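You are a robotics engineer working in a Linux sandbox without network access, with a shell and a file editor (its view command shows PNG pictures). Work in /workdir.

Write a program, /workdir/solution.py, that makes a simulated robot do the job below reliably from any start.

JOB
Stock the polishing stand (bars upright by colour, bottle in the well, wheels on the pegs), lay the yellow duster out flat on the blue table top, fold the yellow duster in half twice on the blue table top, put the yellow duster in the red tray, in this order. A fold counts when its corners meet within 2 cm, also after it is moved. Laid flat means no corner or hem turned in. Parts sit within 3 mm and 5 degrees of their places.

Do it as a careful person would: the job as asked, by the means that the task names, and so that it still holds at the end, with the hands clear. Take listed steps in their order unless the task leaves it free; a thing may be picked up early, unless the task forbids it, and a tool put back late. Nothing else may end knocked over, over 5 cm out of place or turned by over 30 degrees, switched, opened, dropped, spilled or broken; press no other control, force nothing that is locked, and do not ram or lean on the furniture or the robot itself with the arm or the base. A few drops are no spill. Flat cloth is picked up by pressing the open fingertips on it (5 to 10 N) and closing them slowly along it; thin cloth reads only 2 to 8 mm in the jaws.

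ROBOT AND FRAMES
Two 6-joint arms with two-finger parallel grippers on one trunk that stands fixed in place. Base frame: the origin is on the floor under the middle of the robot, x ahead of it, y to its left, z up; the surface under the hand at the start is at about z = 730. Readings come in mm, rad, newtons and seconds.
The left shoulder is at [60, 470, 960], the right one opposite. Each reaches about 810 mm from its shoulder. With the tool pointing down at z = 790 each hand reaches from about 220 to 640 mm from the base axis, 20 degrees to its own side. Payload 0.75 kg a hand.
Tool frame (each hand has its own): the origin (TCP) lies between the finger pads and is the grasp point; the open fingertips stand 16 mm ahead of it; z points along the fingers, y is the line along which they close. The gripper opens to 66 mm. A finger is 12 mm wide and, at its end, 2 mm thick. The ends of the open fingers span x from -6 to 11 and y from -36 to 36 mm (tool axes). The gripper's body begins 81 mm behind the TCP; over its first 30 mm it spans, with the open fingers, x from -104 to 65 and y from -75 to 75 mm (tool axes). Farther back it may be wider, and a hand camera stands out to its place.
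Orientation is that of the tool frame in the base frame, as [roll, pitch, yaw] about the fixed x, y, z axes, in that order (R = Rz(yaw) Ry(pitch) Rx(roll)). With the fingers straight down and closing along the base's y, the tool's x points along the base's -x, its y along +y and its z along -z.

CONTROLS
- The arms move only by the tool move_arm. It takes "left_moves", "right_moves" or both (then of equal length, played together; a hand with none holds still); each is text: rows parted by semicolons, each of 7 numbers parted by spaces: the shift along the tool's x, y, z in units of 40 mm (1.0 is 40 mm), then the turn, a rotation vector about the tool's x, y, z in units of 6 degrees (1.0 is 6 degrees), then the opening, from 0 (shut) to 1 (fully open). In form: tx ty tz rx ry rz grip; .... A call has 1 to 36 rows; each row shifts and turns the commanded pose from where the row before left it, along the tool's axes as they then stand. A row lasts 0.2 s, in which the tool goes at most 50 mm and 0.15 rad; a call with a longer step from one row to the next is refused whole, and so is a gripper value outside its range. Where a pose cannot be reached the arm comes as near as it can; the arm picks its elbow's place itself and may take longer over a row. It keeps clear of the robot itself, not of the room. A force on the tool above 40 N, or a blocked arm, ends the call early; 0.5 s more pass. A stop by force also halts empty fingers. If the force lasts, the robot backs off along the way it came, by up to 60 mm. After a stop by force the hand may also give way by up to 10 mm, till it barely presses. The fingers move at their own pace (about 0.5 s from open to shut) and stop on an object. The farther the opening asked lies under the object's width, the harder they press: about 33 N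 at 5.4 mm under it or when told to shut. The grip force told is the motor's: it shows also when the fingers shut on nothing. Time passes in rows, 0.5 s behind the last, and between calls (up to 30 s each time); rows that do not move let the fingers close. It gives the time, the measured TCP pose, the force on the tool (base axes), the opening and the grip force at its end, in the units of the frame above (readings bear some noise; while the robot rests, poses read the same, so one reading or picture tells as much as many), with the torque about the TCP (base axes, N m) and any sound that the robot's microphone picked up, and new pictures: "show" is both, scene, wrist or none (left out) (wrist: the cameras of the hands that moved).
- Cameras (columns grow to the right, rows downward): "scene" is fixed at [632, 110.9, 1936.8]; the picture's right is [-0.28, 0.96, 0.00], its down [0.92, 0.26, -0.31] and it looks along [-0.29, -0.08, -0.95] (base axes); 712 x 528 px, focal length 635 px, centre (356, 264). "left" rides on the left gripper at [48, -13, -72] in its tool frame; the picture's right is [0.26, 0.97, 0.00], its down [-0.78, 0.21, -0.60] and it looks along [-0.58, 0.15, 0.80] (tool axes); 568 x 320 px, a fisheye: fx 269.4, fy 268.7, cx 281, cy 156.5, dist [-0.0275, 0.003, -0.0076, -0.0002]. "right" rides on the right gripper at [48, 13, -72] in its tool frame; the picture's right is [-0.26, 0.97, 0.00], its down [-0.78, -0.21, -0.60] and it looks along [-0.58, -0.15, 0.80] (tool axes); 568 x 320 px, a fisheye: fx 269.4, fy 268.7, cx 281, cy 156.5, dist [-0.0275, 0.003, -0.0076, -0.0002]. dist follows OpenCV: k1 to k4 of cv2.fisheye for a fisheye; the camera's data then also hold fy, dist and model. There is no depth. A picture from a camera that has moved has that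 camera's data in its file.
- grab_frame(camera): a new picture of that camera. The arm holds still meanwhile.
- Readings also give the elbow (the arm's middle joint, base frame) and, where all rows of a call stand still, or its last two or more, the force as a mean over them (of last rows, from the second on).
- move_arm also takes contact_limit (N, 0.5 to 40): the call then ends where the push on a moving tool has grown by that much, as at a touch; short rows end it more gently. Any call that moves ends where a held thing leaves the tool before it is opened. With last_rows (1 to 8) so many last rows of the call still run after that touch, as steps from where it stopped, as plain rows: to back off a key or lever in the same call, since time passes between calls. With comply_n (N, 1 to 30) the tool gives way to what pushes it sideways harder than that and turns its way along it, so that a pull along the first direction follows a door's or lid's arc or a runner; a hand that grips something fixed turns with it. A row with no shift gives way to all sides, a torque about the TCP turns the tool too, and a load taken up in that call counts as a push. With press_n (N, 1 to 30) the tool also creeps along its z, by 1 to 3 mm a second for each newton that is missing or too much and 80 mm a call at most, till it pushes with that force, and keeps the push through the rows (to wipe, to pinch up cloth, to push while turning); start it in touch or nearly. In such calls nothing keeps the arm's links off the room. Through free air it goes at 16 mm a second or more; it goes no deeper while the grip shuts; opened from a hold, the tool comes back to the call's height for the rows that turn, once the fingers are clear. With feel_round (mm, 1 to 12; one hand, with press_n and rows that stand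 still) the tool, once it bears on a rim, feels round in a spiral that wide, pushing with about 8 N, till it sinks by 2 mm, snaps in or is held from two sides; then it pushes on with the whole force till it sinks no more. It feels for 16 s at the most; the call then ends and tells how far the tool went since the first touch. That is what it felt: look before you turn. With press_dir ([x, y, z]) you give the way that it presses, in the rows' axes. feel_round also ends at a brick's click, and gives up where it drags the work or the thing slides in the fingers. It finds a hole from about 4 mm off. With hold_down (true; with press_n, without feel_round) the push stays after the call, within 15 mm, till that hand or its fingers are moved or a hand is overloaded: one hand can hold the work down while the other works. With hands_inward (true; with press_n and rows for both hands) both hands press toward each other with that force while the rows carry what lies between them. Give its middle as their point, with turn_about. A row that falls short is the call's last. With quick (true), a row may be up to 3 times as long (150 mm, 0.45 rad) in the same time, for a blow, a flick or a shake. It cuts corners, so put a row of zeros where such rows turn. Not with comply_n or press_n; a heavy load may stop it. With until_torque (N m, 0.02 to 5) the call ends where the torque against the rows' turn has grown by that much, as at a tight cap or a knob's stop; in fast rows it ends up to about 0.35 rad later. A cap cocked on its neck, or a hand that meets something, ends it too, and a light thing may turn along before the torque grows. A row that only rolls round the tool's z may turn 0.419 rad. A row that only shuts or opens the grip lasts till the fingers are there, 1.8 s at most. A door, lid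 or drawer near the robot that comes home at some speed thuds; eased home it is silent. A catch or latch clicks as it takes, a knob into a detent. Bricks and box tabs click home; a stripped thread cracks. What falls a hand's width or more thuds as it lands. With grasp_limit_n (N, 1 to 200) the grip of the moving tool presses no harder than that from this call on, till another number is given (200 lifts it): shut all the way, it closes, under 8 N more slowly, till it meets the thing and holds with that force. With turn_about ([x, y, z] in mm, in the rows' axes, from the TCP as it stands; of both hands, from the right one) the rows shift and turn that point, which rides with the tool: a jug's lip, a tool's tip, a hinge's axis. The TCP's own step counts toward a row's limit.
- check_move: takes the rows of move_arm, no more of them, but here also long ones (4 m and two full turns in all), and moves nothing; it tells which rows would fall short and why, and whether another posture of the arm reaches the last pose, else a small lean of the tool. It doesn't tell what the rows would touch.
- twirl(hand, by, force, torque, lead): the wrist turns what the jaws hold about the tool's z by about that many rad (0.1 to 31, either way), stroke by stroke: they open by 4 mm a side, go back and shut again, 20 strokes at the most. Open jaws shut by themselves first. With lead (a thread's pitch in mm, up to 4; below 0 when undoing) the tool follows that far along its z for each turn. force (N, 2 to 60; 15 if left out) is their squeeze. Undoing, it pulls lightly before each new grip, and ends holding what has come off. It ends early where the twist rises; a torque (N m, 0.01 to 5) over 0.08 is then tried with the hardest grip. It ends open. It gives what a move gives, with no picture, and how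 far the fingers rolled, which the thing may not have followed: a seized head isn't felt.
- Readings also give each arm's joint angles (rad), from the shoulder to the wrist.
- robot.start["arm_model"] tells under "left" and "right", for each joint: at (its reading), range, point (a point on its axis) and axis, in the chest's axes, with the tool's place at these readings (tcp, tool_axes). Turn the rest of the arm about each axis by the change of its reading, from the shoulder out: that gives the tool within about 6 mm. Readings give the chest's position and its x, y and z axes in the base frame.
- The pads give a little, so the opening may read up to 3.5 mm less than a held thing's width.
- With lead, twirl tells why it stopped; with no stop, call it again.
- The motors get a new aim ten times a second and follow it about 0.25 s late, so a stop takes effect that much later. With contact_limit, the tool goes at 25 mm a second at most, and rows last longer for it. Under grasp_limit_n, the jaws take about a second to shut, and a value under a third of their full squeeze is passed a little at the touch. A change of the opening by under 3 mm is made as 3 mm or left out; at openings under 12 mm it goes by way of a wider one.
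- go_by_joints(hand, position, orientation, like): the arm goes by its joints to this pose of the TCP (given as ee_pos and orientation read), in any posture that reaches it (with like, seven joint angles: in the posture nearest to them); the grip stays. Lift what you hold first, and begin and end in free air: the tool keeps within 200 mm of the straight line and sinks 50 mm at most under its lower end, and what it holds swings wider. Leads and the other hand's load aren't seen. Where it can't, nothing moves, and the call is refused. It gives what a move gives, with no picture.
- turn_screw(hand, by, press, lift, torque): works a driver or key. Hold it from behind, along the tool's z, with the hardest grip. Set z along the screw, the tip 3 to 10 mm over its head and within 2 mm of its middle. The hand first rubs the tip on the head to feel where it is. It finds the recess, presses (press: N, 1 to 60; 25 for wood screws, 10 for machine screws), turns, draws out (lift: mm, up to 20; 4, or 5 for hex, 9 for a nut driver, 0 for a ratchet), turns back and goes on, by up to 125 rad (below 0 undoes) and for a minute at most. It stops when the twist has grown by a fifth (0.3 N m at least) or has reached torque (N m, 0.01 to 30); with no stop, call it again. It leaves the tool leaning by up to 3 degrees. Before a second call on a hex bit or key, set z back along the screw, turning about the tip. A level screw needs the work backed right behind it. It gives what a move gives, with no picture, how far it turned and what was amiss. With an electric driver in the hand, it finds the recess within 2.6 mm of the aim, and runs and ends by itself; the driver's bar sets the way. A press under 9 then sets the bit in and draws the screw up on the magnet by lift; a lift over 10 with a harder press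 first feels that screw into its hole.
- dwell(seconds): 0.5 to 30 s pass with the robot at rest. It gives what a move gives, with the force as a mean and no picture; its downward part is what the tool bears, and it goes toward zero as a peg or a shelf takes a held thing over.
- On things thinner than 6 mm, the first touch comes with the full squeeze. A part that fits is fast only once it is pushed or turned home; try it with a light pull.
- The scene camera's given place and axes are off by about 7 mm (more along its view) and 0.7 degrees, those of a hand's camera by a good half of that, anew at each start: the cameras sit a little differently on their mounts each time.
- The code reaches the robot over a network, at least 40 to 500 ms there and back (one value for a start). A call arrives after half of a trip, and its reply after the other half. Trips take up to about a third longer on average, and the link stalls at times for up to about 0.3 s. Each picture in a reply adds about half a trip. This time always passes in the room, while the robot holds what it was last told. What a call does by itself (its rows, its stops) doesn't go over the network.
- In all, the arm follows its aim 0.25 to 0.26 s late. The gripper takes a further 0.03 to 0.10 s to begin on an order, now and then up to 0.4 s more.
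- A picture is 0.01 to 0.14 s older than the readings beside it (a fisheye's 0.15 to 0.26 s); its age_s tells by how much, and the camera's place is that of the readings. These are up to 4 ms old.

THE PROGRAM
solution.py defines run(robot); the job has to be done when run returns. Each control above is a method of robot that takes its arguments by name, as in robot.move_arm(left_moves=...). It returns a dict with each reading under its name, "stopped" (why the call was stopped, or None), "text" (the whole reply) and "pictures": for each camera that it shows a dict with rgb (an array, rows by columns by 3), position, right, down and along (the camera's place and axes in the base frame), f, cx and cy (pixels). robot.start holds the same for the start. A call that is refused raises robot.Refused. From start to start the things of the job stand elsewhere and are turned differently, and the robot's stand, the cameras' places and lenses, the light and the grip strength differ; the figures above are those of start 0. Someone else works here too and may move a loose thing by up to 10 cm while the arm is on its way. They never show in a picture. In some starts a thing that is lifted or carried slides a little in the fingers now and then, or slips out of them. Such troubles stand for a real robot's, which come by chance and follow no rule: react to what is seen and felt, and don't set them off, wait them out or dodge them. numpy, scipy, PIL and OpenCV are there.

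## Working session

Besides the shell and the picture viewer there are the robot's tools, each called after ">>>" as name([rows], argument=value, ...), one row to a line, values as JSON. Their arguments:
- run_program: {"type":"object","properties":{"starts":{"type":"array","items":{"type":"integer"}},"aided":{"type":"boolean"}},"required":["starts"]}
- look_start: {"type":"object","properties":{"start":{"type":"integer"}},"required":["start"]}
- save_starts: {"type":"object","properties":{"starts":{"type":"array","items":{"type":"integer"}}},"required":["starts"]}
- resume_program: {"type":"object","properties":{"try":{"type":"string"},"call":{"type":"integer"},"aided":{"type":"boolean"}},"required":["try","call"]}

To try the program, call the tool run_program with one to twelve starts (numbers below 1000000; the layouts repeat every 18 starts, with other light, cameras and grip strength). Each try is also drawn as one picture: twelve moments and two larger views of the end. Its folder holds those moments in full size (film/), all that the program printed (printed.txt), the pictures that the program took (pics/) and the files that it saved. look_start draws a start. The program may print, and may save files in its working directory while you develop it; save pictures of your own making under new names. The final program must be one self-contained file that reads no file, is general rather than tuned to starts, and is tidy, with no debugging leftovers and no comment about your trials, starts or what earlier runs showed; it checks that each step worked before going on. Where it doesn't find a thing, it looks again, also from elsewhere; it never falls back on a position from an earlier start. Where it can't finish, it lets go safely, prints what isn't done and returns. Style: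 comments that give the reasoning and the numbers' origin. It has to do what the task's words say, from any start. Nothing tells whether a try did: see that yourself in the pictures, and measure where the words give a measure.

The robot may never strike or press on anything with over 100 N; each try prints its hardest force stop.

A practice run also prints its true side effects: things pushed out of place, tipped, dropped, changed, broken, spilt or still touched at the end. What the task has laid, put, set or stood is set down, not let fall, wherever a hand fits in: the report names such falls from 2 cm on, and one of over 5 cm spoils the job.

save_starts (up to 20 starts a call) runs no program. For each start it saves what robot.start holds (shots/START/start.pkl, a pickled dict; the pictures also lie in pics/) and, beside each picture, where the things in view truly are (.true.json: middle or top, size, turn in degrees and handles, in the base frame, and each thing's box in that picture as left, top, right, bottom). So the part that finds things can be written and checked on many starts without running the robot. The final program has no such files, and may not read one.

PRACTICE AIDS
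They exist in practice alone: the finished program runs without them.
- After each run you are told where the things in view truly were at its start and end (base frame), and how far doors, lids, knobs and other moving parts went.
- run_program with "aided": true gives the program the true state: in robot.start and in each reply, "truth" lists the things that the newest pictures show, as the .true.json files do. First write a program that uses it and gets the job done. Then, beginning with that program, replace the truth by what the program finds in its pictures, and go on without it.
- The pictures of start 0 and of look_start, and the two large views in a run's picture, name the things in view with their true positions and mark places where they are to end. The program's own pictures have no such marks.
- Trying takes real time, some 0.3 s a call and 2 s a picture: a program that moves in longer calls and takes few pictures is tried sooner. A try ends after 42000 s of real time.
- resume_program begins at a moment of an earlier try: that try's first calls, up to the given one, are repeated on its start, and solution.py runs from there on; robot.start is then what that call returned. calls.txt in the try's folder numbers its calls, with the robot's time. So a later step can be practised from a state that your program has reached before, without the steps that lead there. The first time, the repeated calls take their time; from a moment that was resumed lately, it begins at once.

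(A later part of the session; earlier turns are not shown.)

```bash
cd /workdir && cat src/30_world.py src/45_room.py
```

```text
# ---------------------------------------------------------------- the fixed things and calibration

# The stand in its own frame (middle of the plate, on the table), measured in close pictures of it.
PLATE_HALF, PLATE_TOP, RACK_TOP, PEG_TOP = (62.0, 130.0), 8.0, 26.5, 38.0
STAND_BOX = (-62.0, 62.0, -130.0, 130.0, 0.0, RACK_TOP)
RACK = (11.3, 62.3, -70.5, 130.4)
POCKETS = [(36.7, 28.0 + 60.1 * k) for k in (-1, 0, 1)]
TAG_X, TAG_HALF = (13.7, 21.4), 17.0
WELL, WELL_RADIUS = (35.0, -100.0), 23.0
PEGS = [(-25.0, 85.2 * k) for k in (1, 0, -1)]
BAR_COLOURS = ("blue", "green", "brown")


def stand_edges():
    (x, y), z = PLATE_HALF, PLATE_TOP
    edges = [edge_line((-x, -y, z), (-x, y, z), (1, 0, 0), RED),
             edge_line((-x, -y, z), (10, -y, z), (0, 1, 0), RED),
             edge_line((-x, y, z), (5, y, z), (0, -1, 0), RED),
             edge_box(*RACK, RACK_TOP, RED, 1),
             edge_ring((*WELL, RACK_TOP - 0.6), WELL_RADIUS, RED, 1),
             edge_ring((WELL[0] - 0.2, WELL[1], RACK_TOP - 0.6), 16.8, RED, -1)]
    for px, py in POCKETS:
        edges.append(edge_box(*TAG_X, py - TAG_HALF, py + TAG_HALF, RACK_TOP, (0.5, 0.2, 0.3), -1, 2.5))
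        # The far wall's chamfer is bright, so that edge shows 1.6 mm short of the opening's.
        edges.append(edge_box(px - 12.6, px + 10.7, py - 19.0, py + 19.0, RACK_TOP, GREEN, -1))
    return np.vstack(edges)


def table_edges():
    """The near edge and both ends of the blue top; the far edge lies in the wall's shade."""
    x, y = TABLE_HALF - 0.7             # the rim is a little rounded
    return np.vstack([edge_line((-x, -y, 0), (-x, y, 0), (1, 0, 0), BLUISH, 10),
                      edge_line((-x, -y, 0), (x, -y, 0), (0, 1, 0), BLUE, 10),
                      edge_line((-x, y, 0), (x, y, 0), (0, -1, 0), BLUE, 10)])


def fingertip_edges(width):
    """The outline of both fingertips as the hand camera sees it, in the tool frame."""
    edges = []
    for side in (-1, 1):
        near, far = np.array([8.2, side * width / 2, TIP]), np.array([-1.4, side * width / 2, TIP])
        edges += [edge_line(near, far, (0, -side, 0), LIGHT, 0.8),
                  edge_line(near + (0, side * 0.5, 0), near + (1.4, side * 9.0, -14), (0, 0, 1), LIGHT, 1.2),
                  edge_line(far, far + (-2.1, 0, -14), (0, -side, 0), LIGHT, 1.2)]
    return np.vstack(edges)


STAND_EDGES, TABLE_EDGES = stand_edges(), table_edges()


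def finger_bodies(width):
    """Corner points of two convex bodies that hold the fingers, in the tool frame."""
    return [np.array([(x, side * (width / 2 + y), z) for z, xs, ys in
                      ((TIP, (-2, 9), (0, 2)), (-35, (-11, 16), (0, 36)), (-62, (-16, 24), (0, 46)))
                      for x in xs for y in ys]) for side in (-1, 1)]


def box_points(x0, x1, y0, y1, z0, z1):
    return np.array(list(itertools.product((x0, x1), (y0, y1), (z0, z1))), float)


def arm_bodies(arm):
    """Corner points of convex bodies that hold an arm, in the base frame."""
    elbow, wrist = arm.joints_at(arm.q)
    cube, pose = box_points(-55, 55, -55, 55, -55, 55), arm.pose
    return [np.vstack([cube + arm.shoulder, cube + elbow]), np.vstack([cube + elbow, cube + wrist]),
            pose(box_points(-115, 70, -80, 80, -200, -60)), *(pose(body) for body in finger_bodies(arm.width))]


class World(Mover):
    """The robot with what its cameras have learnt about its own errors and the fixed things.

    The joints' readings are off by a constant angle each, and every camera sits a little off its
    given place. All of these are fitted together to the edges of the stand and of the table.
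    """

    # How far each unknown may be expected to be off: a little over what the robot's description gives.
    SPREAD = {"scene": [6.0, 6.0, 12.0] + [0.7 * DEG] * 3, "stand": [50.0, 50.0, 0.2], "table": [50.0, 50.0, 0.2]}
    for hand in ("left", "right"):
        SPREAD[hand] = [0.7 * DEG] * 3 + [3 * DEG] * 3
        SPREAD[hand + " mount"] = [4.0, 4.0, 6.0] + [0.3 * DEG] * 3

    def __init__(self, robot):
        super().__init__(robot)
        self.errors = {name: np.zeros(len(spread)) for name, spread in self.SPREAD.items()}
        pictures = robot.start["pictures"]
        self.given = {"scene": given_pose(pictures["scene"])}
        for arm in self.arms:
            self.given[arm.name] = arm.read_pose.inv() * given_pose(pictures[arm.name])
        self.sightings, self.references = [], {}
        self.tag_votes = np.zeros((len(POCKETS), len(BAR_COLOURS)))

    def mount(self, arm, errors=None):
        """The hand camera in the tool frame."""
        error = (errors or self.errors)[arm.name + " mount"]
        return self.given[arm.name].moved(error[:3], error[3:])

    def camera_pose(self, arm, read_q, errors):
        if arm is None:
            return self.given["scene"].moved(errors["scene"][:3], errors["scene"][3:])
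        return arm.forward(read_q + errors[arm.name]) * self.mount(arm, errors)

    def thing_pose(self, name, errors=None):
        return on_table(*(self.given[name] + (errors or self.errors)[name]))

    @property
    def stand(self):
        return self.thing_pose("stand")

    @property
    def table(self):
        return self.thing_pose("table")

    def look(self, arm=None):
        """A new picture from an arm's camera, or from the scene camera."""
        name = arm.name if arm else "scene"
        picture = self.robot.grab_frame(camera=name)["pictures"][name]
        read_q = arm.read_q if arm else None
        view = View(picture, self.camera_pose(arm, read_q, self.errors))
        view.arm, view.read_q = arm, read_q
        if arm:
            rows, columns = np.indices(view.clear.shape)
            view.clear = np.hypot(columns - view.lens.centre[0], rows - view.lens.centre[1]) < 265   # the lens's rim
            for body in finger_bodies(arm.width):
                view.cover(arm.pose(body), 3)
        else:
            for body in arm_bodies(self.left) + arm_bodies(self.right):
                view.cover(body, 0)
            view.cover(box_points(-240, PLATFORM_X, -590, 590, PLATFORM_Z - 60, PLATFORM_Z), 0)
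        if name not in self.references:
            self.references[name] = view.table_chroma(self.over_table(view.spots(), -10))
        view.reference = self.references[name]
        return view

    def over_table(self, points, margin=0.0):
        """Which points lie over the blue top, widened by `margin`; till that is found, right ahead."""
        if "table" not in self.given:
            return (np.abs(points[..., :2] - (450, 100)) < (200, 400)).all(-1)
        return (np.abs(self.table.inv()(points)[..., :2]) < TABLE_HALF + margin).all(-1)

    def seen_from(self, view, thing, errors=None):
        """The camera's pose in a thing's frame."""
        errors = errors or self.errors
        if thing == "fingers":
            return self.mount(view.arm, errors)
        return self.thing_pose(thing, errors).inv() * self.camera_pose(view.arm, view.read_q, errors)

    def adjust(self, scale=0.6):
        """Fit all errors to all sightings."""
        names = list(self.SPREAD)
        spread = np.concatenate([self.SPREAD[name] for name in names])
        cuts = np.cumsum([len(self.SPREAD[name]) for name in names])[:-1]

        def residuals(x):
            errors = dict(zip(names, np.split(x, cuts)))
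            # Neighbouring samples share their errors, so each counts for less than its own 0.3 px.
            return np.concatenate([x / spread] + [
                softened(matches.misses(self.seen_from(matches.view, thing, errors)), scale) * 0.7
                for thing, matches in self.sightings])

        x = least_squares(residuals, np.concatenate([self.errors[name] for name in names]),
                          x_scale=spread, max_nfev=12).x
        self.errors = dict(zip(names, np.split(x, cuts)))
        for arm in self.arms:
            arm.offset = self.errors[arm.name]

    def sight_stand(self, view, search):
        """Match the stand's edges, from a camera whose direction may be `search` off. True if found."""
        guess = self.seen_from(view, "stand")
        steps = np.arange(-search, search + 1e-6, 0.8 * DEG) if search else [0.0]
        rolls = (-3 * DEG, 0.0, 3 * DEG) if search else [0.0]
        trials = [guess * Pose(R=rot(turn)) for turn in itertools.product(steps, steps, rolls)]
        trials.sort(key=lambda pose: -edge_score(view, pose, STAND_EDGES[::2]))
        fits = []
        for trial in trials[:4]:
            x, hits, sought = fit_edges(view, STAND_EDGES, lambda x: trial.moved(x[:3], x[3:]),
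                                        [10.0] * 3 + [0.05] * 3, (6, 4, 3, 2))
            fits.append((hits, sought, trial.moved(x[:3], x[3:])))
        hits, sought, pose = max(fits, key=lambda fit: fit[0])
        note("stand seen", view.arm.name, hits, sought)
        if hits < max(50, 0.5 * sought):
            return False
        self.sightings.append(("stand", Matches(view, pose, STAND_EDGES, 2)))
        for k, (_, y) in enumerate(POCKETS):
            pixels = view.project([(np.mean(TAG_X), y + dy, RACK_TOP) for dy in range(-12, 13, 4)], pose)
            columns, rows = np.rint(pixels[view.shows(pixels)]).astype(int).T
            self.tag_votes[k] += [view.painted(colour)[rows, columns].sum() for colour in BAR_COLOURS]
        return True

    def sight_fingers(self, views):
        """Match the fingertips' outline, which ties the camera's mount to the jaws.

        In the mean of several pictures the dark fingers stay sharp and all else blurs to grey.
        """
        arm = views[0].arm
        mean = View(dict(views[0].picture, rgb=np.mean([view.rgb for view in views], 0)), views[0].pose)
        mean.arm = arm
        edges, guess = fingertip_edges(arm.width), self.given[arm.name]
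        trials = [guess.moved(shift) for shift in itertools.product(range(-10, 11), range(-8, 9), range(-12, 13, 4))]
        trial = max(trials, key=lambda pose: edge_score(mean, pose, edges[::2]))
        x, hits, sought = fit_edges(mean, edges, trial.moved, [3.0] * 3, (6, 4, 3, 2))
        note("fingers seen", arm.name, hits, sought, trial.moved(x).p - guess.p)
        if hits > 0.5 * sought:
            self.sightings += 2 * [("fingers", Matches(mean, trial.moved(x), edges, 2))]

    def sight_table(self, view, reach):
        matches = Matches(view, self.seen_from(view, "table"), TABLE_EDGES, reach)
        self.sightings.append(("table", matches))

    def park(self, *arms):
        """Beside the shoulders the hands hide nothing of the table from above."""
        paths = {}
        for arm in arms or self.arms:
            outward = np.sign(arm.shoulder[1])
            goal = Pose(arm.shoulder + (215, outward * 170, 10), hand_turn(outward * 20 * DEG))
            if norm(arm.pose.p - goal.p) > 40:
                paths[arm] = arm.swing(goal)
        if paths:
            self.play(paths)

    def find_table_and_stand(self, view):
        """First places of both in the scene camera's picture. True if they are found."""
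        def best_of(edges, trials, blur):
            return max(trials, key=lambda t: edge_score(view, on_table(*t).inv() * view.pose, edges, blur))

        blue = blobs((norm(view.chroma - view.reference) < 0.09) & view.clear, 5000)
        if not blue:
            return False
        spots = view.lift(mask_pixels(grown(blue[0], -2)), 0)[:, :2]
        middle = np.percentile(spots, (1, 99), axis=0).mean(0)
        trials = itertools.product(middle[0] + np.arange(-60, 61, 10), middle[1] + np.arange(-100, 101, 10),
                                   np.arange(-8, 9, 2) * DEG)
        self.given["table"] = np.array(best_of(TABLE_EDGES[::2], trials, 3.0))

        grey = blobs(grown(grown(view.painted("grey") & self.over_table(view.spots(), -15), -2), 2), 1500)
        if not grey:
            return False
        middle = np.median(view.lift(mask_pixels(grey[0]), 12), 0)
        trials = itertools.product(middle[0] + np.arange(-18, 19, 6), middle[1] + np.arange(-18, 19, 6),
                                   np.arange(-180, 180, 4) * DEG)
        self.given["stand"] = np.array(best_of(STAND_EDGES[::3], trials, 2.0))
        for reach in (6, 4, 2, 2):
            self.sightings = [("stand", Matches(view, self.seen_from(view, "stand"), STAND_EDGES, reach))]
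            self.sight_table(view, 2 * reach)
            self.adjust(reach / 4)
        matches = self.sightings[0][1]
        note("scene stand", matches.hits(self.seen_from(view, "stand")), matches.sought, self.stand.p, self.table.p)
        return matches.hits(self.seen_from(view, "stand")) > 0.45 * matches.sought

    def viewpoint(self, arm, target, yaw, lean, lowest=150.0):
        """The nearest pose in reach whose camera has `target` in the free part of its picture."""
        R = hand_turn(yaw, lean)
        sight = R @ unit(np.array([-0.4, -0.08 * np.sign(self.given[arm.name].p[1]), 0.92]))
        for distance in range(150, 560, 20):
            pose = Pose(target - distance * sight - R @ self.given[arm.name].p, R)
            if (pose.p[2] > TABLE_Z + lowest and arm.room(pose) > 0.03 and pose.p[0] > PLATFORM_X + 60
                    and pose.p[0] < self.table.p[0] + TABLE_HALF[0] - 150):
                return pose
        return None

    def calibrate(self):
        self.park()
        if not any(self.find_table_and_stand(self.look()) for _ in range(3)):
            raise Failed("the stand and the table were not found")
        # Views of the stand that differ in heading and lean separate the joints' errors;
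        # views along the table's edges carry the fit into the rest of the left arm's work space.
        plans = {self.right: [(0, 0), (50, 10), (-45, 0), (80, 25), (10, -20), (25, 30)],
                 self.left: [(-55, 20), (-85, 30), (-30, 35), (-110, 20), (-65, 40)]}
        for arm, turns in plans.items():
            views, seen = [], 0
            for yaw, lean in turns:
                pose = self.viewpoint(arm, self.stand.p, yaw * DEG, lean * DEG)
                if pose is None or seen == 4:
                    continue
                self.play({arm: arm.swing(pose)})
                views.append(self.look(arm))
                if self.sight_stand(views[-1], 2.4 * DEG if seen else 8.8 * DEG):
                    seen += 1
                    self.adjust()
            if not seen:
                raise Failed("the %s hand's camera did not find the stand" % arm.name)
            for spot, yaw in (((-170, -50), -130), ((-150, 330), 70)) if arm is self.left else (((-170, -250), 120),):
                pose = self.viewpoint(arm, self.table((*spot, 0)), yaw * DEG, 0.0)
                if pose is not None:
                    self.play({arm: arm.swing(pose)})
                    views.append(self.look(arm))
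            self.park(arm)
            self.sight_fingers(views)
            earlier = list(self.sightings)
            for reach in (8, 4, 2):
                self.sightings = list(earlier)
                for view in views:
                    self.sight_table(view, reach)
                self.adjust(max(0.6, reach / 4))


def note(*words):
    pass


cloth_truth = checkpoint = note
# ---------------------------------------------------------------- keeping the hand clear

TIP_X = 3.4                             # the middle of the fingertips along the tool's x
FLIGHT = 105.0                          # over the table; the tallest thing, the bottle in its well, is 86


def spaced(*ranges):
    return np.array(list(itertools.product(*(np.linspace(a, b, int((b - a) / 14) + 2) if b > a else [a]
                                             for a, b in ranges))))


# The gripper's body as described, and a box round the camera.
HAND_BODY = np.vstack([spaced((-104, 65), (-75, 75), (-81, -81)), spaced((30, 72), (-34, 34), (-61, -61)),
                       spaced((72, 72), (-34, 34), (-110, -75)), spaced((65, 65), (-75, 75), (-125, -95)),
                       spaced((-104, -104), (-40, 40), (-125, -95)), spaced((45, 45), (-40, 40), (-200, -140))])


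def hand_points(width):
    """Points on the hand in the tool frame. The fingers widen and thicken from their tips on."""
    fingers = [(x, side * (width / 2 + out), TIP - up) for up in range(0, 76, 6) for side in (-1, 1)
               for x in (-1.4 - 0.19 * up, 8.2 + 0.15 * up) for out in (0.0, 2 + 0.6 * up)]
    return np.vstack([fingers, HAND_BODY])


class Columns:
    """Obstacles as upright columns: (pose, half sizes, rounding, top over the table) each."""

    def __init__(self, columns):
        self.middles = np.array([pose.p[:2] for pose, *_ in columns])
        self.turns = np.exp(-1j * np.array([pose.yaw for pose, *_ in columns]))
        self.halves, self.radii, self.tops = (np.array([column[k] for column in columns], float) for k in (1, 2, 3))

    def clearance(self, points):
        local = ((points[:, None, :2] - self.middles) @ (1, 1j)) * self.turns
        dx, dy = np.abs(local.real) - self.halves[:, 0], np.abs(local.imag) - self.halves[:, 1]
        aside = np.hypot(dx.clip(0), dy.clip(0)) + np.maximum(dx, dy).clip(None, 0) - self.radii
        over = points[:, 2:] - TABLE_Z - self.tops
        return (np.hypot(aside.clip(0), over.clip(0)) + np.maximum(aside, over).clip(None, 0)).min()


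class Pilot(Finder):
    """Moves the hands between the things."""

    def obstacles(self, but=None):
        stand = self.stand
        columns = [(on_table(PLATFORM_X - 500, 0), (500, 590), 0, PLATFORM_Z - TABLE_Z),
                   (self.table * Pose((TABLE_HALF[0] + 470, 0, 0)), (500, 2000), 0, 2000),    # the wall's rails
                   (stand * Pose((np.mean(RACK[:2]), np.mean(RACK[2:]), 0)),
                    (np.ptp(RACK[:2]) / 2, np.ptp(RACK[2:]) / 2), 0, RACK_TOP),
                   (stand * Pose((*WELL, 0)), (0, 0), WELL_RADIUS, RACK_TOP)]
        columns += [(stand * Pose((*peg, 0)), (0, 0), 5, PEG_TOP) for peg in PEGS]
        columns += [(self.tray * Pose(R=rot_z(k * np.pi / 2)) * Pose((TRAY_HALF - 3, 0, 0)), (3, TRAY_HALF), 0, TRAY_RIM)
                    for k in range(4)]
        for part in self.loose + self.seated:
            if part is but:
                continue
            top = part.points[:, 2].max() - TABLE_Z
            if part.upright and part.kind != "bar":
                columns.append((part.pose, (0, 0), SHAPES[part.kind][:, 0].max(), top))
            else:
                (x, y), size, angle = cv2.minAreaRect(part.points[:, :2].astype(np.float32))
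                columns.append((on_table(x, y, angle * DEG), np.divide(size, 2), 0, top))
        return Columns(columns)

    def fly(self, arm, goal, load=np.zeros((0, 3)), opening=None, but=None):
        """Swing to a goal, by the lowest arc that keeps the hand and its load (tool frame) clear."""
        columns, here = self.obstacles(but), arm.pose
        points = np.vstack([hand_points(max(arm.width, opening or 0)), load])
        enough = min(15.0, columns.clearance(here(points)) - 3, columns.clearance(goal(points)) - 3)
        ways = []
        for height in (0, FLIGHT + 10, FLIGHT + 50, FLIGHT + 100):
            a, b = (pose.raised(max(0.0, TABLE_Z + height - pose(points)[:, 2].min())) for pose in (here, goal))
            path = (line(here, a) if a.p[2] > here.p[2] else []) + arm.swing(b, a)
            path += line(b, goal) if b.p[2] > goal.p[2] else []
            ways.append((min(columns.clearance(pose(points)) for pose in path), path))
            if ways[-1][0] > enough:
                break
        return self.play({arm: max(ways, key=lambda way: way[0])[1]}, None if opening is None else {arm: opening})
```

```bash
cd /workdir && cat dev/lg.py dev/sv.py dev/raw.py; ls runs | tail -20; ls runs/039_start0 | head -30; python3 -c "
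import pickle,glob
d=pickle.load(open(sorted(glob.glob('runs/039_start2/v*.pkl'))[-1],'rb'))
for t in d['truth']:
    if 'duster' in t['name']: print(t)
"
```

```text
"""python3 dev/lg.py run [pattern] : compact cloth log"""
import sys,glob,re
for d in sorted(glob.glob('/workdir/runs/%s*'%sys.argv[1])):
    L=open(d+'/out.txt').read().split('\n'); k=[i for i,l in enumerate(L) if 'STOCKED' in l]
    print('==',d.split('/')[-1])
    for l in L[(k[0] if k else 0):]:
        if len(sys.argv)>2 and not re.search(sys.argv[2],l): continue
        l=re.sub(r'^\[(\d+) \S+ \S+\]',r'\1',l); l=re.sub(r'(\d)\.0(?=[,\]])',r'\1',l).replace(', ',',').replace('CLOTH ','')
        l=re.sub(r'(\d\d\.)\d+',lambda m:m.group(1)[:-1],l); l=re.sub(r' +',' ',l)
        print(l[:int(sys.argv[3]) if len(sys.argv)>3 else 150])
"""python3 dev/sv.py cols res run:num,num|all|tag=a,b ... : top-view crops (scene), true corners marked; tags come from out.txt"""
import sys,re,os; sys.path.insert(0,'/workdir/dev')
from off import *
def topview(v,res=1.2,h=2,marks=True):
    tx,ty=v.d['given']['table'][:2]
    xs=np.arange(190,620,res); ys=np.arange(ty-210,ty+250,res)+float(os.environ.get("DY",0))
    P=np.stack([*np.meshgrid(xs,ys,indexing='ij'),np.full((len(xs),len(ys)),730.+h)],-1)
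    px=v.project(P).astype(np.float32)
    im=cv2.remap(v.rgb.astype(np.uint8),px[...,0],px[...,1],cv2.INTER_CUBIC)
    if marks:
        for t in v.truth or []:
            if t['name']=='yellow duster':
                for k,c in enumerate(t['own_corners']):
                    q=v.lift(v.project(np.array(c)),h); u=(int((q[1]-ys[0])/res),int((q[0]-xs[0])/res))
                    cv2.circle(im,u,2,(255,0,255),-1); cv2.putText(im,'%d:%d'%(k,c[2]-730),(u[0]+4,u[1]-3),0,.35,(255,0,255),1)
    return im
if __name__=='__main__':
    ims=[];labels=[]
    for a in sys.argv[3:]:
        run,nums=a.split(':')
        for d in sorted(glob.glob('/workdir/runs/%s'%run) or glob.glob('/workdir/runs/%s*'%run)):
            if nums.startswith('tag='):
                ns=[int(l[1:].split()[0]) for l in open(d+'/out.txt') if re.search(r'\] (%s)\S* CLOTH'%nums[4:].replace(',','|'),l)]
                have=[int(f[-7:-4]) for f in glob.glob(d+'/v*.pkl')]
                fs=[d+'/v%03d.pkl'%max(h for h in have if h<=n) for n in ns]
            else: fs=sorted(glob.glob(d+'/v*.pkl')) if nums=='all' else [d+'/v%03d.pkl'%int(n) for n in nums.split(',')]
            for f in fs:
                v=load(f); labels.append(d.split('start')[-1]+' '+f[-7:-4]); res=float(sys.argv[2])
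                ims.append(topview(v,res) if v.name=='scene' else cv2.resize(img(v),None,fx=460/res/568,fy=460/res/568,interpolation=cv2.INTER_AREA))
    show(ims,int(sys.argv[1]),1,labels)
"""python3 dev/raw.py cols scale run:nums : raw pictures (scene cropped round the cloth)"""
import sys; sys.path.insert(0,'/workdir/dev')
from off import *
ims=[];labels=[]
for a in sys.argv[3:]:
    run,nums=a.split(':'); d=glob.glob('/workdir/runs/%s*'%run)[0]
    fs=sorted(glob.glob(d+'/v*.pkl')) if nums=='all' else [d+'/v%03d.pkl'%int(n) for n in nums.split(',')]
    for f in fs:
        v=load(f); labels.append(run+' '+f[-7:-4]); im=img(v)
        for t in v.truth or []:
            if t['name']=='yellow duster':
                for k,c in enumerate(t['own_corners']):
                    u=v.project(np.array(c)); dots(im,u,r=2); cv2.putText(im,str(k),(int(u[0])+4,int(u[1])-3),0,.4,(255,0,255),1)
        if v.name=='scene':
            tx,ty=v.d['given']['table'][:2]; u=v.project(np.array([380,ty,800.])).astype(int)
            x0=int(np.clip(u[0]-190,0,712-380)); y0=int(np.clip(u[1]-107,0,528-214)); im=cv2.resize(im[y0:y0+214,x0:x0+380],(568,320),interpolation=cv2.INTER_CUBIC)
        ims.append(im)
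show(ims,int(sys.argv[1]),float(sys.argv[2]),labels)
031_start0
032_start0
033_start0
034_start0
035_start0
036_start0
037_start0
038_start0
039_start0
039_start1
039_start10
039_start12
039_start14
039_start16
039_start17
039_start2
039_start3
039_start4
039_start7
039_start8
calls.txt
ck254.pkl
ck255.pkl
ck267.pkl
ck286.pkl
ck305.pkl
ck324.pkl
ck333.pkl
ck341.pkl
ck360.pkl
ck379.pkl
ck398.pkl
ck417.pkl
ck436.pkl
ck455.pkl
film
film.png
out.txt
pics
printed.txt
solution.py
v002.pkl
v004.pkl
v006.pkl
v008.pkl
v010.pkl
v012.pkl
v015.pkl
v017.pkl
v019.pkl
{'name': 'yellow duster', 'centre': [391.0, 125.0, 732.0], 'corners': [[249.0, 265.0, 731.0], [246.0, -16.0, 735.0], [518.0, -25.0, 733.0], [542.0, 270.0, 731.0]], 'top_z': 746.0, 'own_corners': [[246.0, -16.0, 735.0], [249.0, 265.0, 731.0], [542.0, 270.0, 731.0], [520.0, -22.0, 746.0]], 'lies_open': 0.97}
```

```bash
cd /workdir && cat > dev/pin.py <<'EOF'
"""python3 dev/pin.py run : each pinch with the nearest true corner"""
import sys,glob,re,numpy as np
for d in sorted(glob.glob('/workdir/runs/%s*'%sys.argv[1])):
    print('==',d.split('/')[-1]); C=None; out=''
    for l in open(d+'/out.txt'):
        n=l[1:].split()[0] if l[0]=='[' else ''
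        m=re.search(r'SPREAD\S* CLOTH (\[\[.*?\]\]).*open (\S+)',l)
        if m:
            C=np.array(eval(m.group(1)))
            if out: print(out)
            out='%s o%s '%(n,m.group(2))
        m=re.search(r'DOING (\S+)',l)
        if m: out+=m.group(1)[-1]+' '
        m=re.search(r'pressed (\w+) \[(.*?)\].*heading (\S+) lean (\S+)',l)
        if m and C is not None:
            p=np.array(m.group(2).split(),float); dd=np.linalg.norm(C[:,:2]-p[:2],axis=1); k=dd.argmin()
            out+='| %s (%d,%d) z%.1f c%d@%d h%d l%d '%(m.group(1)[0],p[0],p[1],p[2]-730,k,dd[k],float(m.group(3)),float(m.group(4)))
        m=re.search(r'pinched (left|right) .* (\S+)$',l)
        if m and C is not None: out+='w%.1f '%float(m.group(2))
        m=re.search(r'\] run (\S+) (\S+)',l)
        if m: out+='run%d ap%d '%(float(m.group(1)),float(m.group(2)))
        m=re.search(r'LOST \S+ (.*)',l)
        if m: out+='LOST '+','.join(eval(m.group(1))[1:4])
    print(out)
EOF
python3 dev/pin.py 039
```

```text
== 039_start0
255 o0.30 T | l (507,-5) z8.9 c1@31 h167 l24 w1.9 
267 o0.41 W | r (411,3) z5.2 c3@19 h79 l24 w3.8 | l (429,115) z5.3 c2@48 h79 l12 w3.8 run389 ap107 
286 o0.65 L | r (275,77) z5.0 c0@103 h4 l0 w4.5 | l (529,133) z3.7 c1@58 h14 l0 w2.6 run348 ap255 
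305 o0.49 L | r (262,-62) z6.1 c0@72 h89 l18 w8.3 | l (269,198) z4.3 c1@54 h-90 l0 w2.2 run348 ap258 
324 o0.53 T | l (416,143) z2.5 c2@41 h-60 l0 w0.0 LOST trail,pinch,check_hold
333 o0.55 R | l (333,80) z2.1 c0@130 h-54 l0 
341 o0.55 L | r (297,-55) z4.4 c3@66 h88 l0 w7.4 | l (299,206) z2.8 c1@62 h-91 l0 w3.4 run348 ap259 
360 o0.66 L | l (270,211) z2.8 c1@58 h-88 l0 w3.8 | r (280,-51) z3.6 c0@101 h91 l0 w4.3 run348 ap258 
379 o0.64 L | r (267,-52) z3.7 c0@105 h88 l0 w3.4 | l (274,203) z2.8 c1@58 h-91 l0 w3.4 run348 ap250 
398 o0.65 L | r (271,-52) z3.8 c0@103 h87 l0 w3.4 | l (279,211) z2.7 c1@40 h-92 l0 w2.2 run348 ap259 
417 o0.67 L | r (276,-57) z3.9 c0@103 h88 l0 w4.6 | l (284,208) z2.6 c1@23 h-91 l0 w2.4 run348 ap262 
436 o0.65 L | r (273,-58) z3.7 c0@106 h89 l0 w2.6 | l (275,202) z1.7 c1@16 h-90 l0 w2.9 run348 ap257 
455 o0.61 L | r (267,-57) z3.6 c0@114 h88 l0 w4.6 | l (275,210) z2.6 c1@24 h-91 l0 w6.7 run348 ap262 
== 039_start1
201 o0.29 T | l (545,139) z4.1 c3@9 h-4 l12 w3.0 
213 o0.38 W | r (343,7) z3.9 c1@24 h58 l24 w2.6 | l (398,95) z4.1 c0@34 h58 l18 w3.0 run355 ap97 
232 o0.51 R | l (394,-2) z1.6 c2@65 h-3 l0 
240 o0.50 W | l (251,152) z4.3 c1@16 h32 l30 w4.0 | r (301,62) z5.0 c2@100 h-49 l36 w0.3 LOST lay_back,pinch_both,pinch
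257 o0.51 W | l (246,166) z3.2 c1@20 h7 l18 w3.0 | r (314,-69) z2.3 c0@34 h107 l0 w1.7 run348 ap241 
276 o0.50 T | l (307,155) z1.4 c1@43 h35 l0 w2.0 
288 o0.39 T | l (352,-15) z1.9 c3@47 h66 l0 w1.7 
300 o0.37 R | l (507,37) z4.3 c2@60 h-86 l18 
308 o0.38 W | r (326,-48) z2.9 c2@31 h75 l12 w8.9 | l (357,95) z4.0 c3@15 h75 l12 w1.7 LOST lay_back,hoist,carry_both
327 o0.31 T | l (287,-58) z3.0 c2@15 h70 l6 w2.6 
339 o0.37 W | l (458,25) z4.4 c1@56 h92 l24 w4.3 | r (464,-92) z1.5 c0@20 h-87 l0 w4.6 run355 ap113 
358 o0.56 L | r (258,41) z3.0 c1@82 h5 l12 w4.0 | l (508,62) z3.4 c2@97 h5 l12 w2.0 run348 ap249 
377 o0.59 L | l (262,153) z3.7 c2@54 h-86 l18 w7.9 | r (272,-114) z1.5 c1@71 h93 l0 w3.3 run348 ap265 
== 039_start10
189 o0.27 T | l (500,192) z2.2 c3@50 h16 l0 w8.3 
201 o0.36 W | l (376,81) z5.7 c0@21 h94 l36 w3.0 | r (388,22) z1.9 c1@20 h94 l30 w2.3 run355 ap54 
220 o0.55 R | l (405,19) z1.9 c0@124 h-2 l0 
228 o0.50 W | r (313,150) z1.4 c1@87 h91 l30 w3.7 | l (567,64) z5.3 c3@60 h-6 l24 w3.0 run348 ap266 
249 o0.50 W | r (262,-68) z2.2 c1@68 h86 l18 w0.5 LOST lay_back,pinch_both,pinch
258 o0.52 T | l (420,106) z1.5 c2@39 h-75 l0 w0.0 LOST trail,pinch,check_hold
267 o0.51 L | r (258,-66) z2.9 c1@71 h72 l24 w0.0 LOST lay_back,pinch_both,pinch
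276 o0.52 R | l (334,61) z1.8 c0@117 h-58 l0 
284 o0.53 L | l (284,228) z2.0 c3@47 h-89 l0 w3.9 | r (282,-47) z-0.4 c1@79 h90 l0 w3.0 run348 ap272 
303 o0.45 L | r (270,-60) z-0.2 c1@70 h86 l0 w1.6 | l (285,210) z2.2 c3@37 h-93 l0 w3.9 run348 ap265 
322 o0.51 T | l (424,98) z1.4 c2@42 h-76 l0 w0.9 LOST trail,carry,bear
332 o0.51 L | r (277,-58) z-0.3 c1@91 h86 l0 w3.9 | l (296,205) z1.7 c3@7 h-93 l0 w2.1 run348 ap259 
351 o0.47 R | l (336,72) z1.5 c0@107 h-115 l0 
== 039_start12
184 o0.28 T | l (445,-62) z8.3 c1@33 h170 l36 w4.4 
196 o0.30 W | r (366,35) z4.7 c3@10 h53 l18 w4.8 | l (444,139) z2.0 c0@97 h53 l12 w1.7 run304 ap124 
215 o0.75 W | l (281,-104) z3.7 c2@19 h-91 l12 w2.5 | r (496,-113) z3.0 c3@7 h16 l6 w2.7 run304 ap214 
234 o0.91 I | r (289,-66) z3.6 c3@25 h-28 l12 | r (481,-74) z2.7 c0@32 h72 l2 
249 o0.94 | r (386,-93) z2.4 c3@126 h89 l0 w2.5 | l (390,147) z0.5 c2@144 h-90 l0 w2.1 | l (365,18) z1.3 c3@161 h0 l0 w8.4 
== 039_start14
205 o0.30 T | l (506,87) z1.9 c1@32 h171 l0 w5.1 
== 039_start16
189 o0.32 T | l (421,16) z1.3 c1@43 h175 l0 w3.7 
201 o0.33 T | l (432,104) z0.6 c3@27 h67 l0 w0.0 LOST trail,pinch,check_hold
210 o0.33 T | l (587,188) z4.7 c1@41 h-9 l36 w2.7 
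222 o0.32 R | l (470,74) z4.2 c2@95 h-83 l0 
230 o0.33 W | r (331,21) z5.1 c2@25 h76 l6 w2.7 | l (367,186) z0.4 c1@49 h76 l6 w2.7 run362 ap164 
249 o0.84 R | l (406,52) z-0.2 c1@135 h-88 l0 
257 o0.64 W | r (290,115) z5.9 c1@20 h69 l12 w2.0 | l (477,221) z0.1 c0@19 h33 l0 w6.5 run353 ap209 
276 o0.95 I | l (281,0) z1.4 c1@43 h-18 l12 | l (486,172) z-0.3 c3@24 h-47 l2 
291 o0.96 I | l (490,172) z0.0 c3@17 h-47 l2 
299 o0.94 L | r (266,-25) z4.1 c1@21 h88 l0 w3.2 | l (267,231) z0.1 c0@16 h-91 l0 w1.7 run348 ap250 
318 o0.87 R | l (376,75) z-0.2 c3@172 h-49 l0 
326 o0.84 L | r (275,-32) z3.5 c1@24 h89 l0 w3.1 | l (276,214) z0.4 c0@16 h-90 l0 w2.6 run348 ap242 
345 o0.88 R | l (381,79) z-0.2 c2@173 h-47 l0 
== 039_start17
220 o0.30 T | l (533,126) z2.1 c1@34 h-178 l0 w2.6 
232 o0.42 T | l (369,162) z2.7 c3@6 h104 l0 w3.9 
244 o0.39 R | l (502,223) z3.7 c2@35 h-29 l0 
252 o0.42 W | l (333,162) z4.1 c2@76 h97 l24 w3.2 | r (341,80) z5.3 c1@15 h97 l30 w2.7 run311 ap77 
271 o0.58 R | l (425,159) z3.5 c0@124 h2 l0 
279 o0.59 L | l (272,300) z3.8 c1@16 h-67 l18 w4.1 | r (369,72) z4.2 c2@18 h102 l18 w7.1 run318 ap241 
298 o0.93 I | l (501,134) z2.7 c3@7 h43 l2 
306 o0.94 I | l (502,138) z2.6 c3@13 h44 l2 
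314 o0.95 L | l (272,364) z2.0 c1@18 h-89 l0 w2.7 | r (273,111) z3.2 c2@21 h90 l12 w2.4 run323 ap245 
333 o0.93 L | l (267,356) z2.1 c1@11 h-89 l0 w3.1 | r (277,100) z3.4 c2@24 h90 l12 w4.1 run323 ap249 
352 o0.96 | r (396,98) z5.3 c3@136 h87 l30 w7.0 | l (409,337) z2.6 c0@139 h-92 l0 w2.7 | l (367,212) z2.6 c2@175 h-6 l0 w12.9 | l (392,347) z2.6 c1@129 h-9 l0 w10.9 
== 039_start2
222 o0.32 T | l (498,65) z1.8 c1@42 h171 l6 w3.4 
234 o0.35 T | l (420,44) z2.2 c0@17 h161 l0 w1.9 
247 o0.49 R | l (453,150) z1.1 c2@35 h11 l0 
255 o0.53 R | l (391,133) z2.1 c2@52 h-26 l0 
263 o0.53 W | l (275,216) z2.0 c1@43 h-90 l6 w4.7 | r (349,-4) z3.1 c0@19 h107 l0 w3.1 run350 ap227 
282 o0.97 | r (388,8) z3.0 c3@134 h87 l0 w1.9 | l (397,246) z1.0 c2@146 h-92 l0 w0.0 
== 039_start3
218 o0.30 T | l (516,161) z3.3 c1@37 h176 l0 w2.5 
230 o0.51 W | r (350,139) z7.9 c3@71 h58 l30 w2.0 | l (458,313) z3.3 c2@17 h58 l0 w2.2 run300 ap199 
249 o0.87 L | l (271,337) z2.5 c2@13 h-90 l0 w3.9 | r (310,88) z5.1 c3@13 h99 l12 w1.4 run323 ap245 
268 o0.80 R | l (394,253) z3.0 c1@151 h10 l0 
276 o0.67 R | l (426,218) z2.8 c1@135 h-65 l0 
284 o0.68 W | l (258,169) z2.2 c3@14 h-31 l12 w4.1 | r (430,58) z8.5 c0@20 h94 l36 w2.9 run294 ap201 
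303 o0.79 L | l (277,346) z2.4 c3@13 h-82 l0 w3.9 | r (307,117) z6.6 c0@22 h97 l18 w2.9 run315 ap225 
322 o0.88 L | l (273,360) z2.5 c3@6 h-86 l0 w7.6 | r (286,119) z6.1 c0@22 h93 l18 w3.4 run319 ap235 
341 o0.88 L | l (270,358) z2.3 c3@6 h-89 l0 w3.4 | r (278,119) z7.5 c0@26 h90 l18 w2.0 run319 ap232 
360 o0.89 R | l (410,244) z2.5 c1@159 h-78 l0 
368 o0.41 T | l (445,370) z3.5 c2@42 h-27 l0 w1.7 LOST trail,carry,bear
378 o0.41 R | l (410,276) z4.4 c1@88 h-46 l0 
386 o0.43 W | r (329,104) z7.1 c3@18 h88 l18 w1.7 | l (332,263) z2.3 c2@96 h88 l0 w3.5 run324 ap153 
== 039_start4
231 o0.30 T | l (445,248) z3.6 c3@15 h-81 l0 w4.1 
243 o0.31 T | l (458,35) z4.3 c1@47 h168 l0 w3.3 
255 o0.51 W | l (355,98) z4.6 c3@121 h94 l18 w4.4 | r (369,-4) z2.2 c3@23 h94 l24 w1.5 run393 ap99 
274 o0.57 R | l (425,78) z2.5 c0@133 h-2 l0 
282 o0.52 W | l (313,127) z5.6 c3@91 h-74 l30 w1.9 | r (337,10) z0.6 c2@25 h-64 l6 w1.9 run387 ap111 
301 o0.74 W | l (295,-17) z3.4 c2@19 h-8 l6 w3.0 | r (508,-30) z2.4 c1@23 h63 l18 w2.2 run353 ap209 
320 o0.95 I | l (297,-20) z3.5 c1@28 h-30 l6 | l (491,163) z2.0 c3@32 h-46 l2 
335 o0.94 I | l (497,165) z1.9 c3@31 h-46 l2 
343 o0.93 L | r (282,-33) z-0.4 c1@23 h89 l0 w2.6 | l (284,225) z2.3 c2@22 h-90 l0 w1.5 run348 ap255 
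362 o0.95 I | l (483,221) z1.7 c3@29 h-40 l2 
370 o0.94 I | l (484,216) z1.8 c3@22 h-41 l2 
378 o0.93 L | l (266,259) z2.5 c2@21 h-85 l6 w2.2 | r (286,0) z-0.7 c1@16 h94 l0 w10.0 run348 ap255 
397 o0.87 L | l (284,261) z1.8 c2@27 h-89 l0 w6.7 | r (290,8) z-0.7 c1@18 h90 l0 w5.2 run348 ap246 
== 039_start7
199 o0.31 T | l (426,-12) z3.0 c1@34 h172 l6 w2.0 
211 o0.51 W | r (361,-53) z3.9 c3@19 h84 l12 w2.6 | l (385,105) z2.7 c0@47 h84 l6 w0.4 LOST lay_back,pinch_both,pinch
228 o0.51 W | r (363,-55) z3.0 c3@22 h-95 l0 w1.7 | l (391,106) z1.9 c0@45 h84 l0 w4.0 run296 ap161 
247 o0.83 R | l (384,44) z2.0 c1@90 h-5 l0 
255 o0.76 L | l (269,-28) z2.9 c3@21 h-1 l0 w2.7 | r (527,-75) z4.2 c0@20 h168 l12 w1.4 LOST lay_back,hoist,carry_both
274 o0.37 T | l (388,98) z2.3 c2@49 h37 l0 w0.0 LOST trail,pinch,check_hold
283 o0.37 R | l (392,33) z3.6 c3@65 h-104 l0 
291 o0.38 W | r (315,50) z5.6 c2@29 h69 l24 w2.9 | l (347,133) z4.7 c2@115 h69 l24 w7.3 run296 ap84 
310 o0.50 T | l (501,-7) z6.6 c0@43 h-88 l30 w4.9 
322 o0.34 R | l (445,128) z2.2 c3@50 h17 l0 
330 o0.32 W | l (298,209) z3.3 c2@26 h101 l12 w4.0 | r (328,119) z7.2 c1@104 h111 l36 w2.6 LOST lay_back,hoist,carry_both
348 o0.34 T | l (429,93) z3.6 c3@37 h-53 l0 w0.7 LOST trail,pinch,check_hold
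357 o0.35 T | l (297,202) z3.0 c2@43 h-12 l0 w2.1 
== 039_start8
202 o0.31 T | l (524,266) z4.1 c3@18 h-101 l0 w0.0 LOST trail,pinch,check_hold
211 o0.35 T | l (524,266) z3.5 c3@22 h-97 l0 w2.8 
223 o0.33 T | l (516,258) z2.1 c2@44 h43 l0 w0.3 LOST trail,pinch,check_hold
232 o0.35 T | l (507,265) z1.7 c2@46 h51 l0 w0.0 LOST trail,pinch,check_hold
241 o0.36 T | l (498,271) z1.9 c2@41 h56 l0 w0.0 LOST trail,pinch,check_hold
250 o0.36 T | l (504,269) z1.9 c2@42 h53 l0 w0.0 LOST trail,pinch,check_hold
259 o0.37 T | l (494,278) z1.9 c2@42 h52 l0 w0.0 LOST trail,pinch,check_hold
268 o0.36 T | l (500,274) z2.1 c2@43 h50 l0 w1.6 LOST trail,carry,bear
278 o0.38 R | l (500,213) z2.7 c0@77 h-75 l0 
286 o0.43 R | l (432,181) z4.8 c0@77 h-83 l0 
294 o0.44 W | r (328,111) z4.0 c3@101 h83 l30 w2.5 | l (343,198) z3.4 c3@19 h83 l18 w2.2 run276 ap79 
313 o0.41 W | l (282,231) z3.4 c3@24 h83 l18 w2.5 | r (291,135) z4.2 c2@99 h93 l30 w2.8 run286 ap89 
332 o0.54 R | l (399,163) z2.7 c2@119 h-87 l0 
```

```bash
cd /workdir && python3 dev/lg.py 039_start16 'sheet|laid|SPREAD' 140 | tail -14; python3 dev/lg.py 039_start4 'sheet|laid|SPREAD' 140 | tail -16;  python3 dev/lg.py 039_start17 'sheet|laid|SPREAD' 140 | tail -12; python3 dev/sv.py 6 1.4 "039_start16:276,299,318,345" "039_start4:320,343,362,397" "039_start17:298,314,333,352" "039_start3:249,268,303,322,341,360"
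```

```text
269 sheet [[606,216,261],[627,-33,259],[625,-93,29],[581,183,13]] sides [250,238,280,251] top 281 open 0.16
271 laid [[251,230,15],[269,-26,1],[535,-62,1],[506,188,1]] sides [257,268,252,259] top 34 open 0.92
276 SPREAD? [[252,239,1],[257,-36,1],[535,-62,1],[506,188,1]] sides [275,279,252,259] top 16 open 0.95
291 SPREAD? [[251,241,1],[252,-42,1],[536,-62,1],[504,184,2]] sides [283,285,248,259] top 11 open 0.96
299 SPREAD? [[255,243,1],[252,-42,1],[536,-62,1],[502,179,3]] sides [285,285,243,255] top 11 open 0.94
311 sheet [[620,210,262],[615,-54,249],[599,-89,10],[571,177,14]] sides [264,242,267,255] top 278 open 0.14
313 laid [[270,220,14],[259,-47,1],[468,-72,4],[470,220,1]] sides [268,211,292,200] top 32 open 0.81
318 SPREAD? [[240,227,2],[246,-60,1],[468,-72,4],[470,220,1]] sides [287,222,292,230] top 13 open 0.87
326 SPREAD? [[270,230,3],[264,-54,2],[480,-73,2],[490,220,2]] sides [284,217,293,220] top 14 open 0.84
338 sheet [[617,214,273],[619,-62,254],[612,-79,3],[587,203,6]] sides [277,252,283,269] top 281 open 0.11
340 laid [[272,219,26],[266,-59,9],[476,-66,2],[472,227,1]] sides [279,210,293,202] top 36 open 0.84
345 SPREAD? [[240,228,1],[250,-61,1],[476,-66,2],[472,227,1]] sides [289,226,293,232] top 12 open 0.88
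 raise Failed("the duster is not laid out flat")
<run_path>.Failed: the duster is not laid out flat
315 laid [[558,-49,17],[278,-22,1],[283,240,28],[490,196,1]] sides [282,263,213,255] top 31 open 0.91
320 SPREAD? [[558,-49,17],[270,-29,1],[264,240,2],[490,196,1]] sides [289,269,230,255] top 17 open 0.95
335 SPREAD? [[558,-49,17],[264,-49,1],[266,240,1],[491,196,1]] sides [294,289,229,254] top 17 open 0.94
343 SPREAD? [[558,-49,17],[264,-49,1],[268,241,1],[488,188,1]] sides [294,290,226,248] top 17 open 0.93
355 sheet [[667,-5,10],[631,-12,280],[634,270,246],[642,277,20]] sides [272,284,226,283] top 289 open 0.12
357 laid [[560,3,6],[291,-11,11],[277,274,2],[483,250,1]] sides [269,285,207,259] top 26 open 0.90
362 SPREAD? [[560,3,5],[273,-9,14],[248,273,1],[483,250,1]] sides [287,283,236,259] top 14 open 0.95
370 SPREAD? [[560,3,5],[273,-9,14],[249,273,1],[479,238,1]] sides [287,283,233,249] top 14 open 0.94
378 SPREAD? [[560,3,5],[272,-9,14],[250,274,1],[478,235,1]] sides [288,284,231,246] top 14 open 0.93
390 sheet [[590,-13,1],[625,-2,282],[640,267,258],[618,277,3]] sides [283,270,256,291] top 282 open 0.19
392 laid [[508,8,1],[288,2,16],[290,272,13],[511,297,1]] sides [221,270,223,289] top 29 open 0.85
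397 SPREAD? [[508,8,1],[277,-4,13],[265,281,2],[511,297,1]] sides [232,285,247,289] top 16 open 0.87
409 sheet [[611,-17,6],[619,-6,284],[643,270,260],[635,272,5]] sides [278,278,255,290] top 284 open 0.16
411 laid [[495,-3,1],[289,1,24],[290,272,15],[503,293,1]] sides [207,271,214,296] top 31 open 0.85
 raise Failed("the duster is not laid out flat")
<run_path>.Failed: the duster is not laid out flat
293 laid [[547,392,6],[282,374,25],[283,91,22],[499,127,10]] sides [266,283,219,269] top 32 open 0.87
298 SPREAD? [[547,392,6],[262,379,15],[259,95,1],[499,127,10]] sides [285,284,242,269] top 21 open 0.93
306 SPREAD? [[548,391,6],[262,379,15],[260,94,1],[496,126,3]] sides [286,285,238,270] top 16 open 0.94
314 SPREAD? [[548,391,6],[262,379,15],[260,94,1],[498,127,2]] sides [286,285,240,269] top 16 open 0.95
326 sheet [[580,378,1],[609,361,280],[627,97,245],[606,102,13]] sides [281,267,233,277] top 280 open 0.19
328 laid [[544,374,11],[287,365,36],[288,83,28],[486,95,6]] sides [258,282,200,285] top 40 open 0.85
333 SPREAD? [[545,374,10],[260,365,15],[262,81,1],[486,95,6]] sides [285,284,224,285] top 25 open 0.93
345 sheet [[596,365,1],[610,359,274],[628,98,244],[613,84,30]] sides [273,263,215,283] top 274 open 0.17
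347 laid [[549,358,11],[289,365,24],[285,82,19],[529,66,1]] sides [260,283,245,293] top 30 open 0.91
352 SPREAD? [[547,358,11],[263,358,15],[256,77,1],[529,66,1]] sides [284,281,273,293] top 15 open 0.96
367 laid [[438,365,19],[444,329,10],[418,66,5],[399,80,2]] sides [38,264,24,288] top 33 open 0.43
387 laid [[454,337,17],[450,316,7],[420,65,5],[401,79,2]] sides [24,253,24,264] top 25 open 0.44
```

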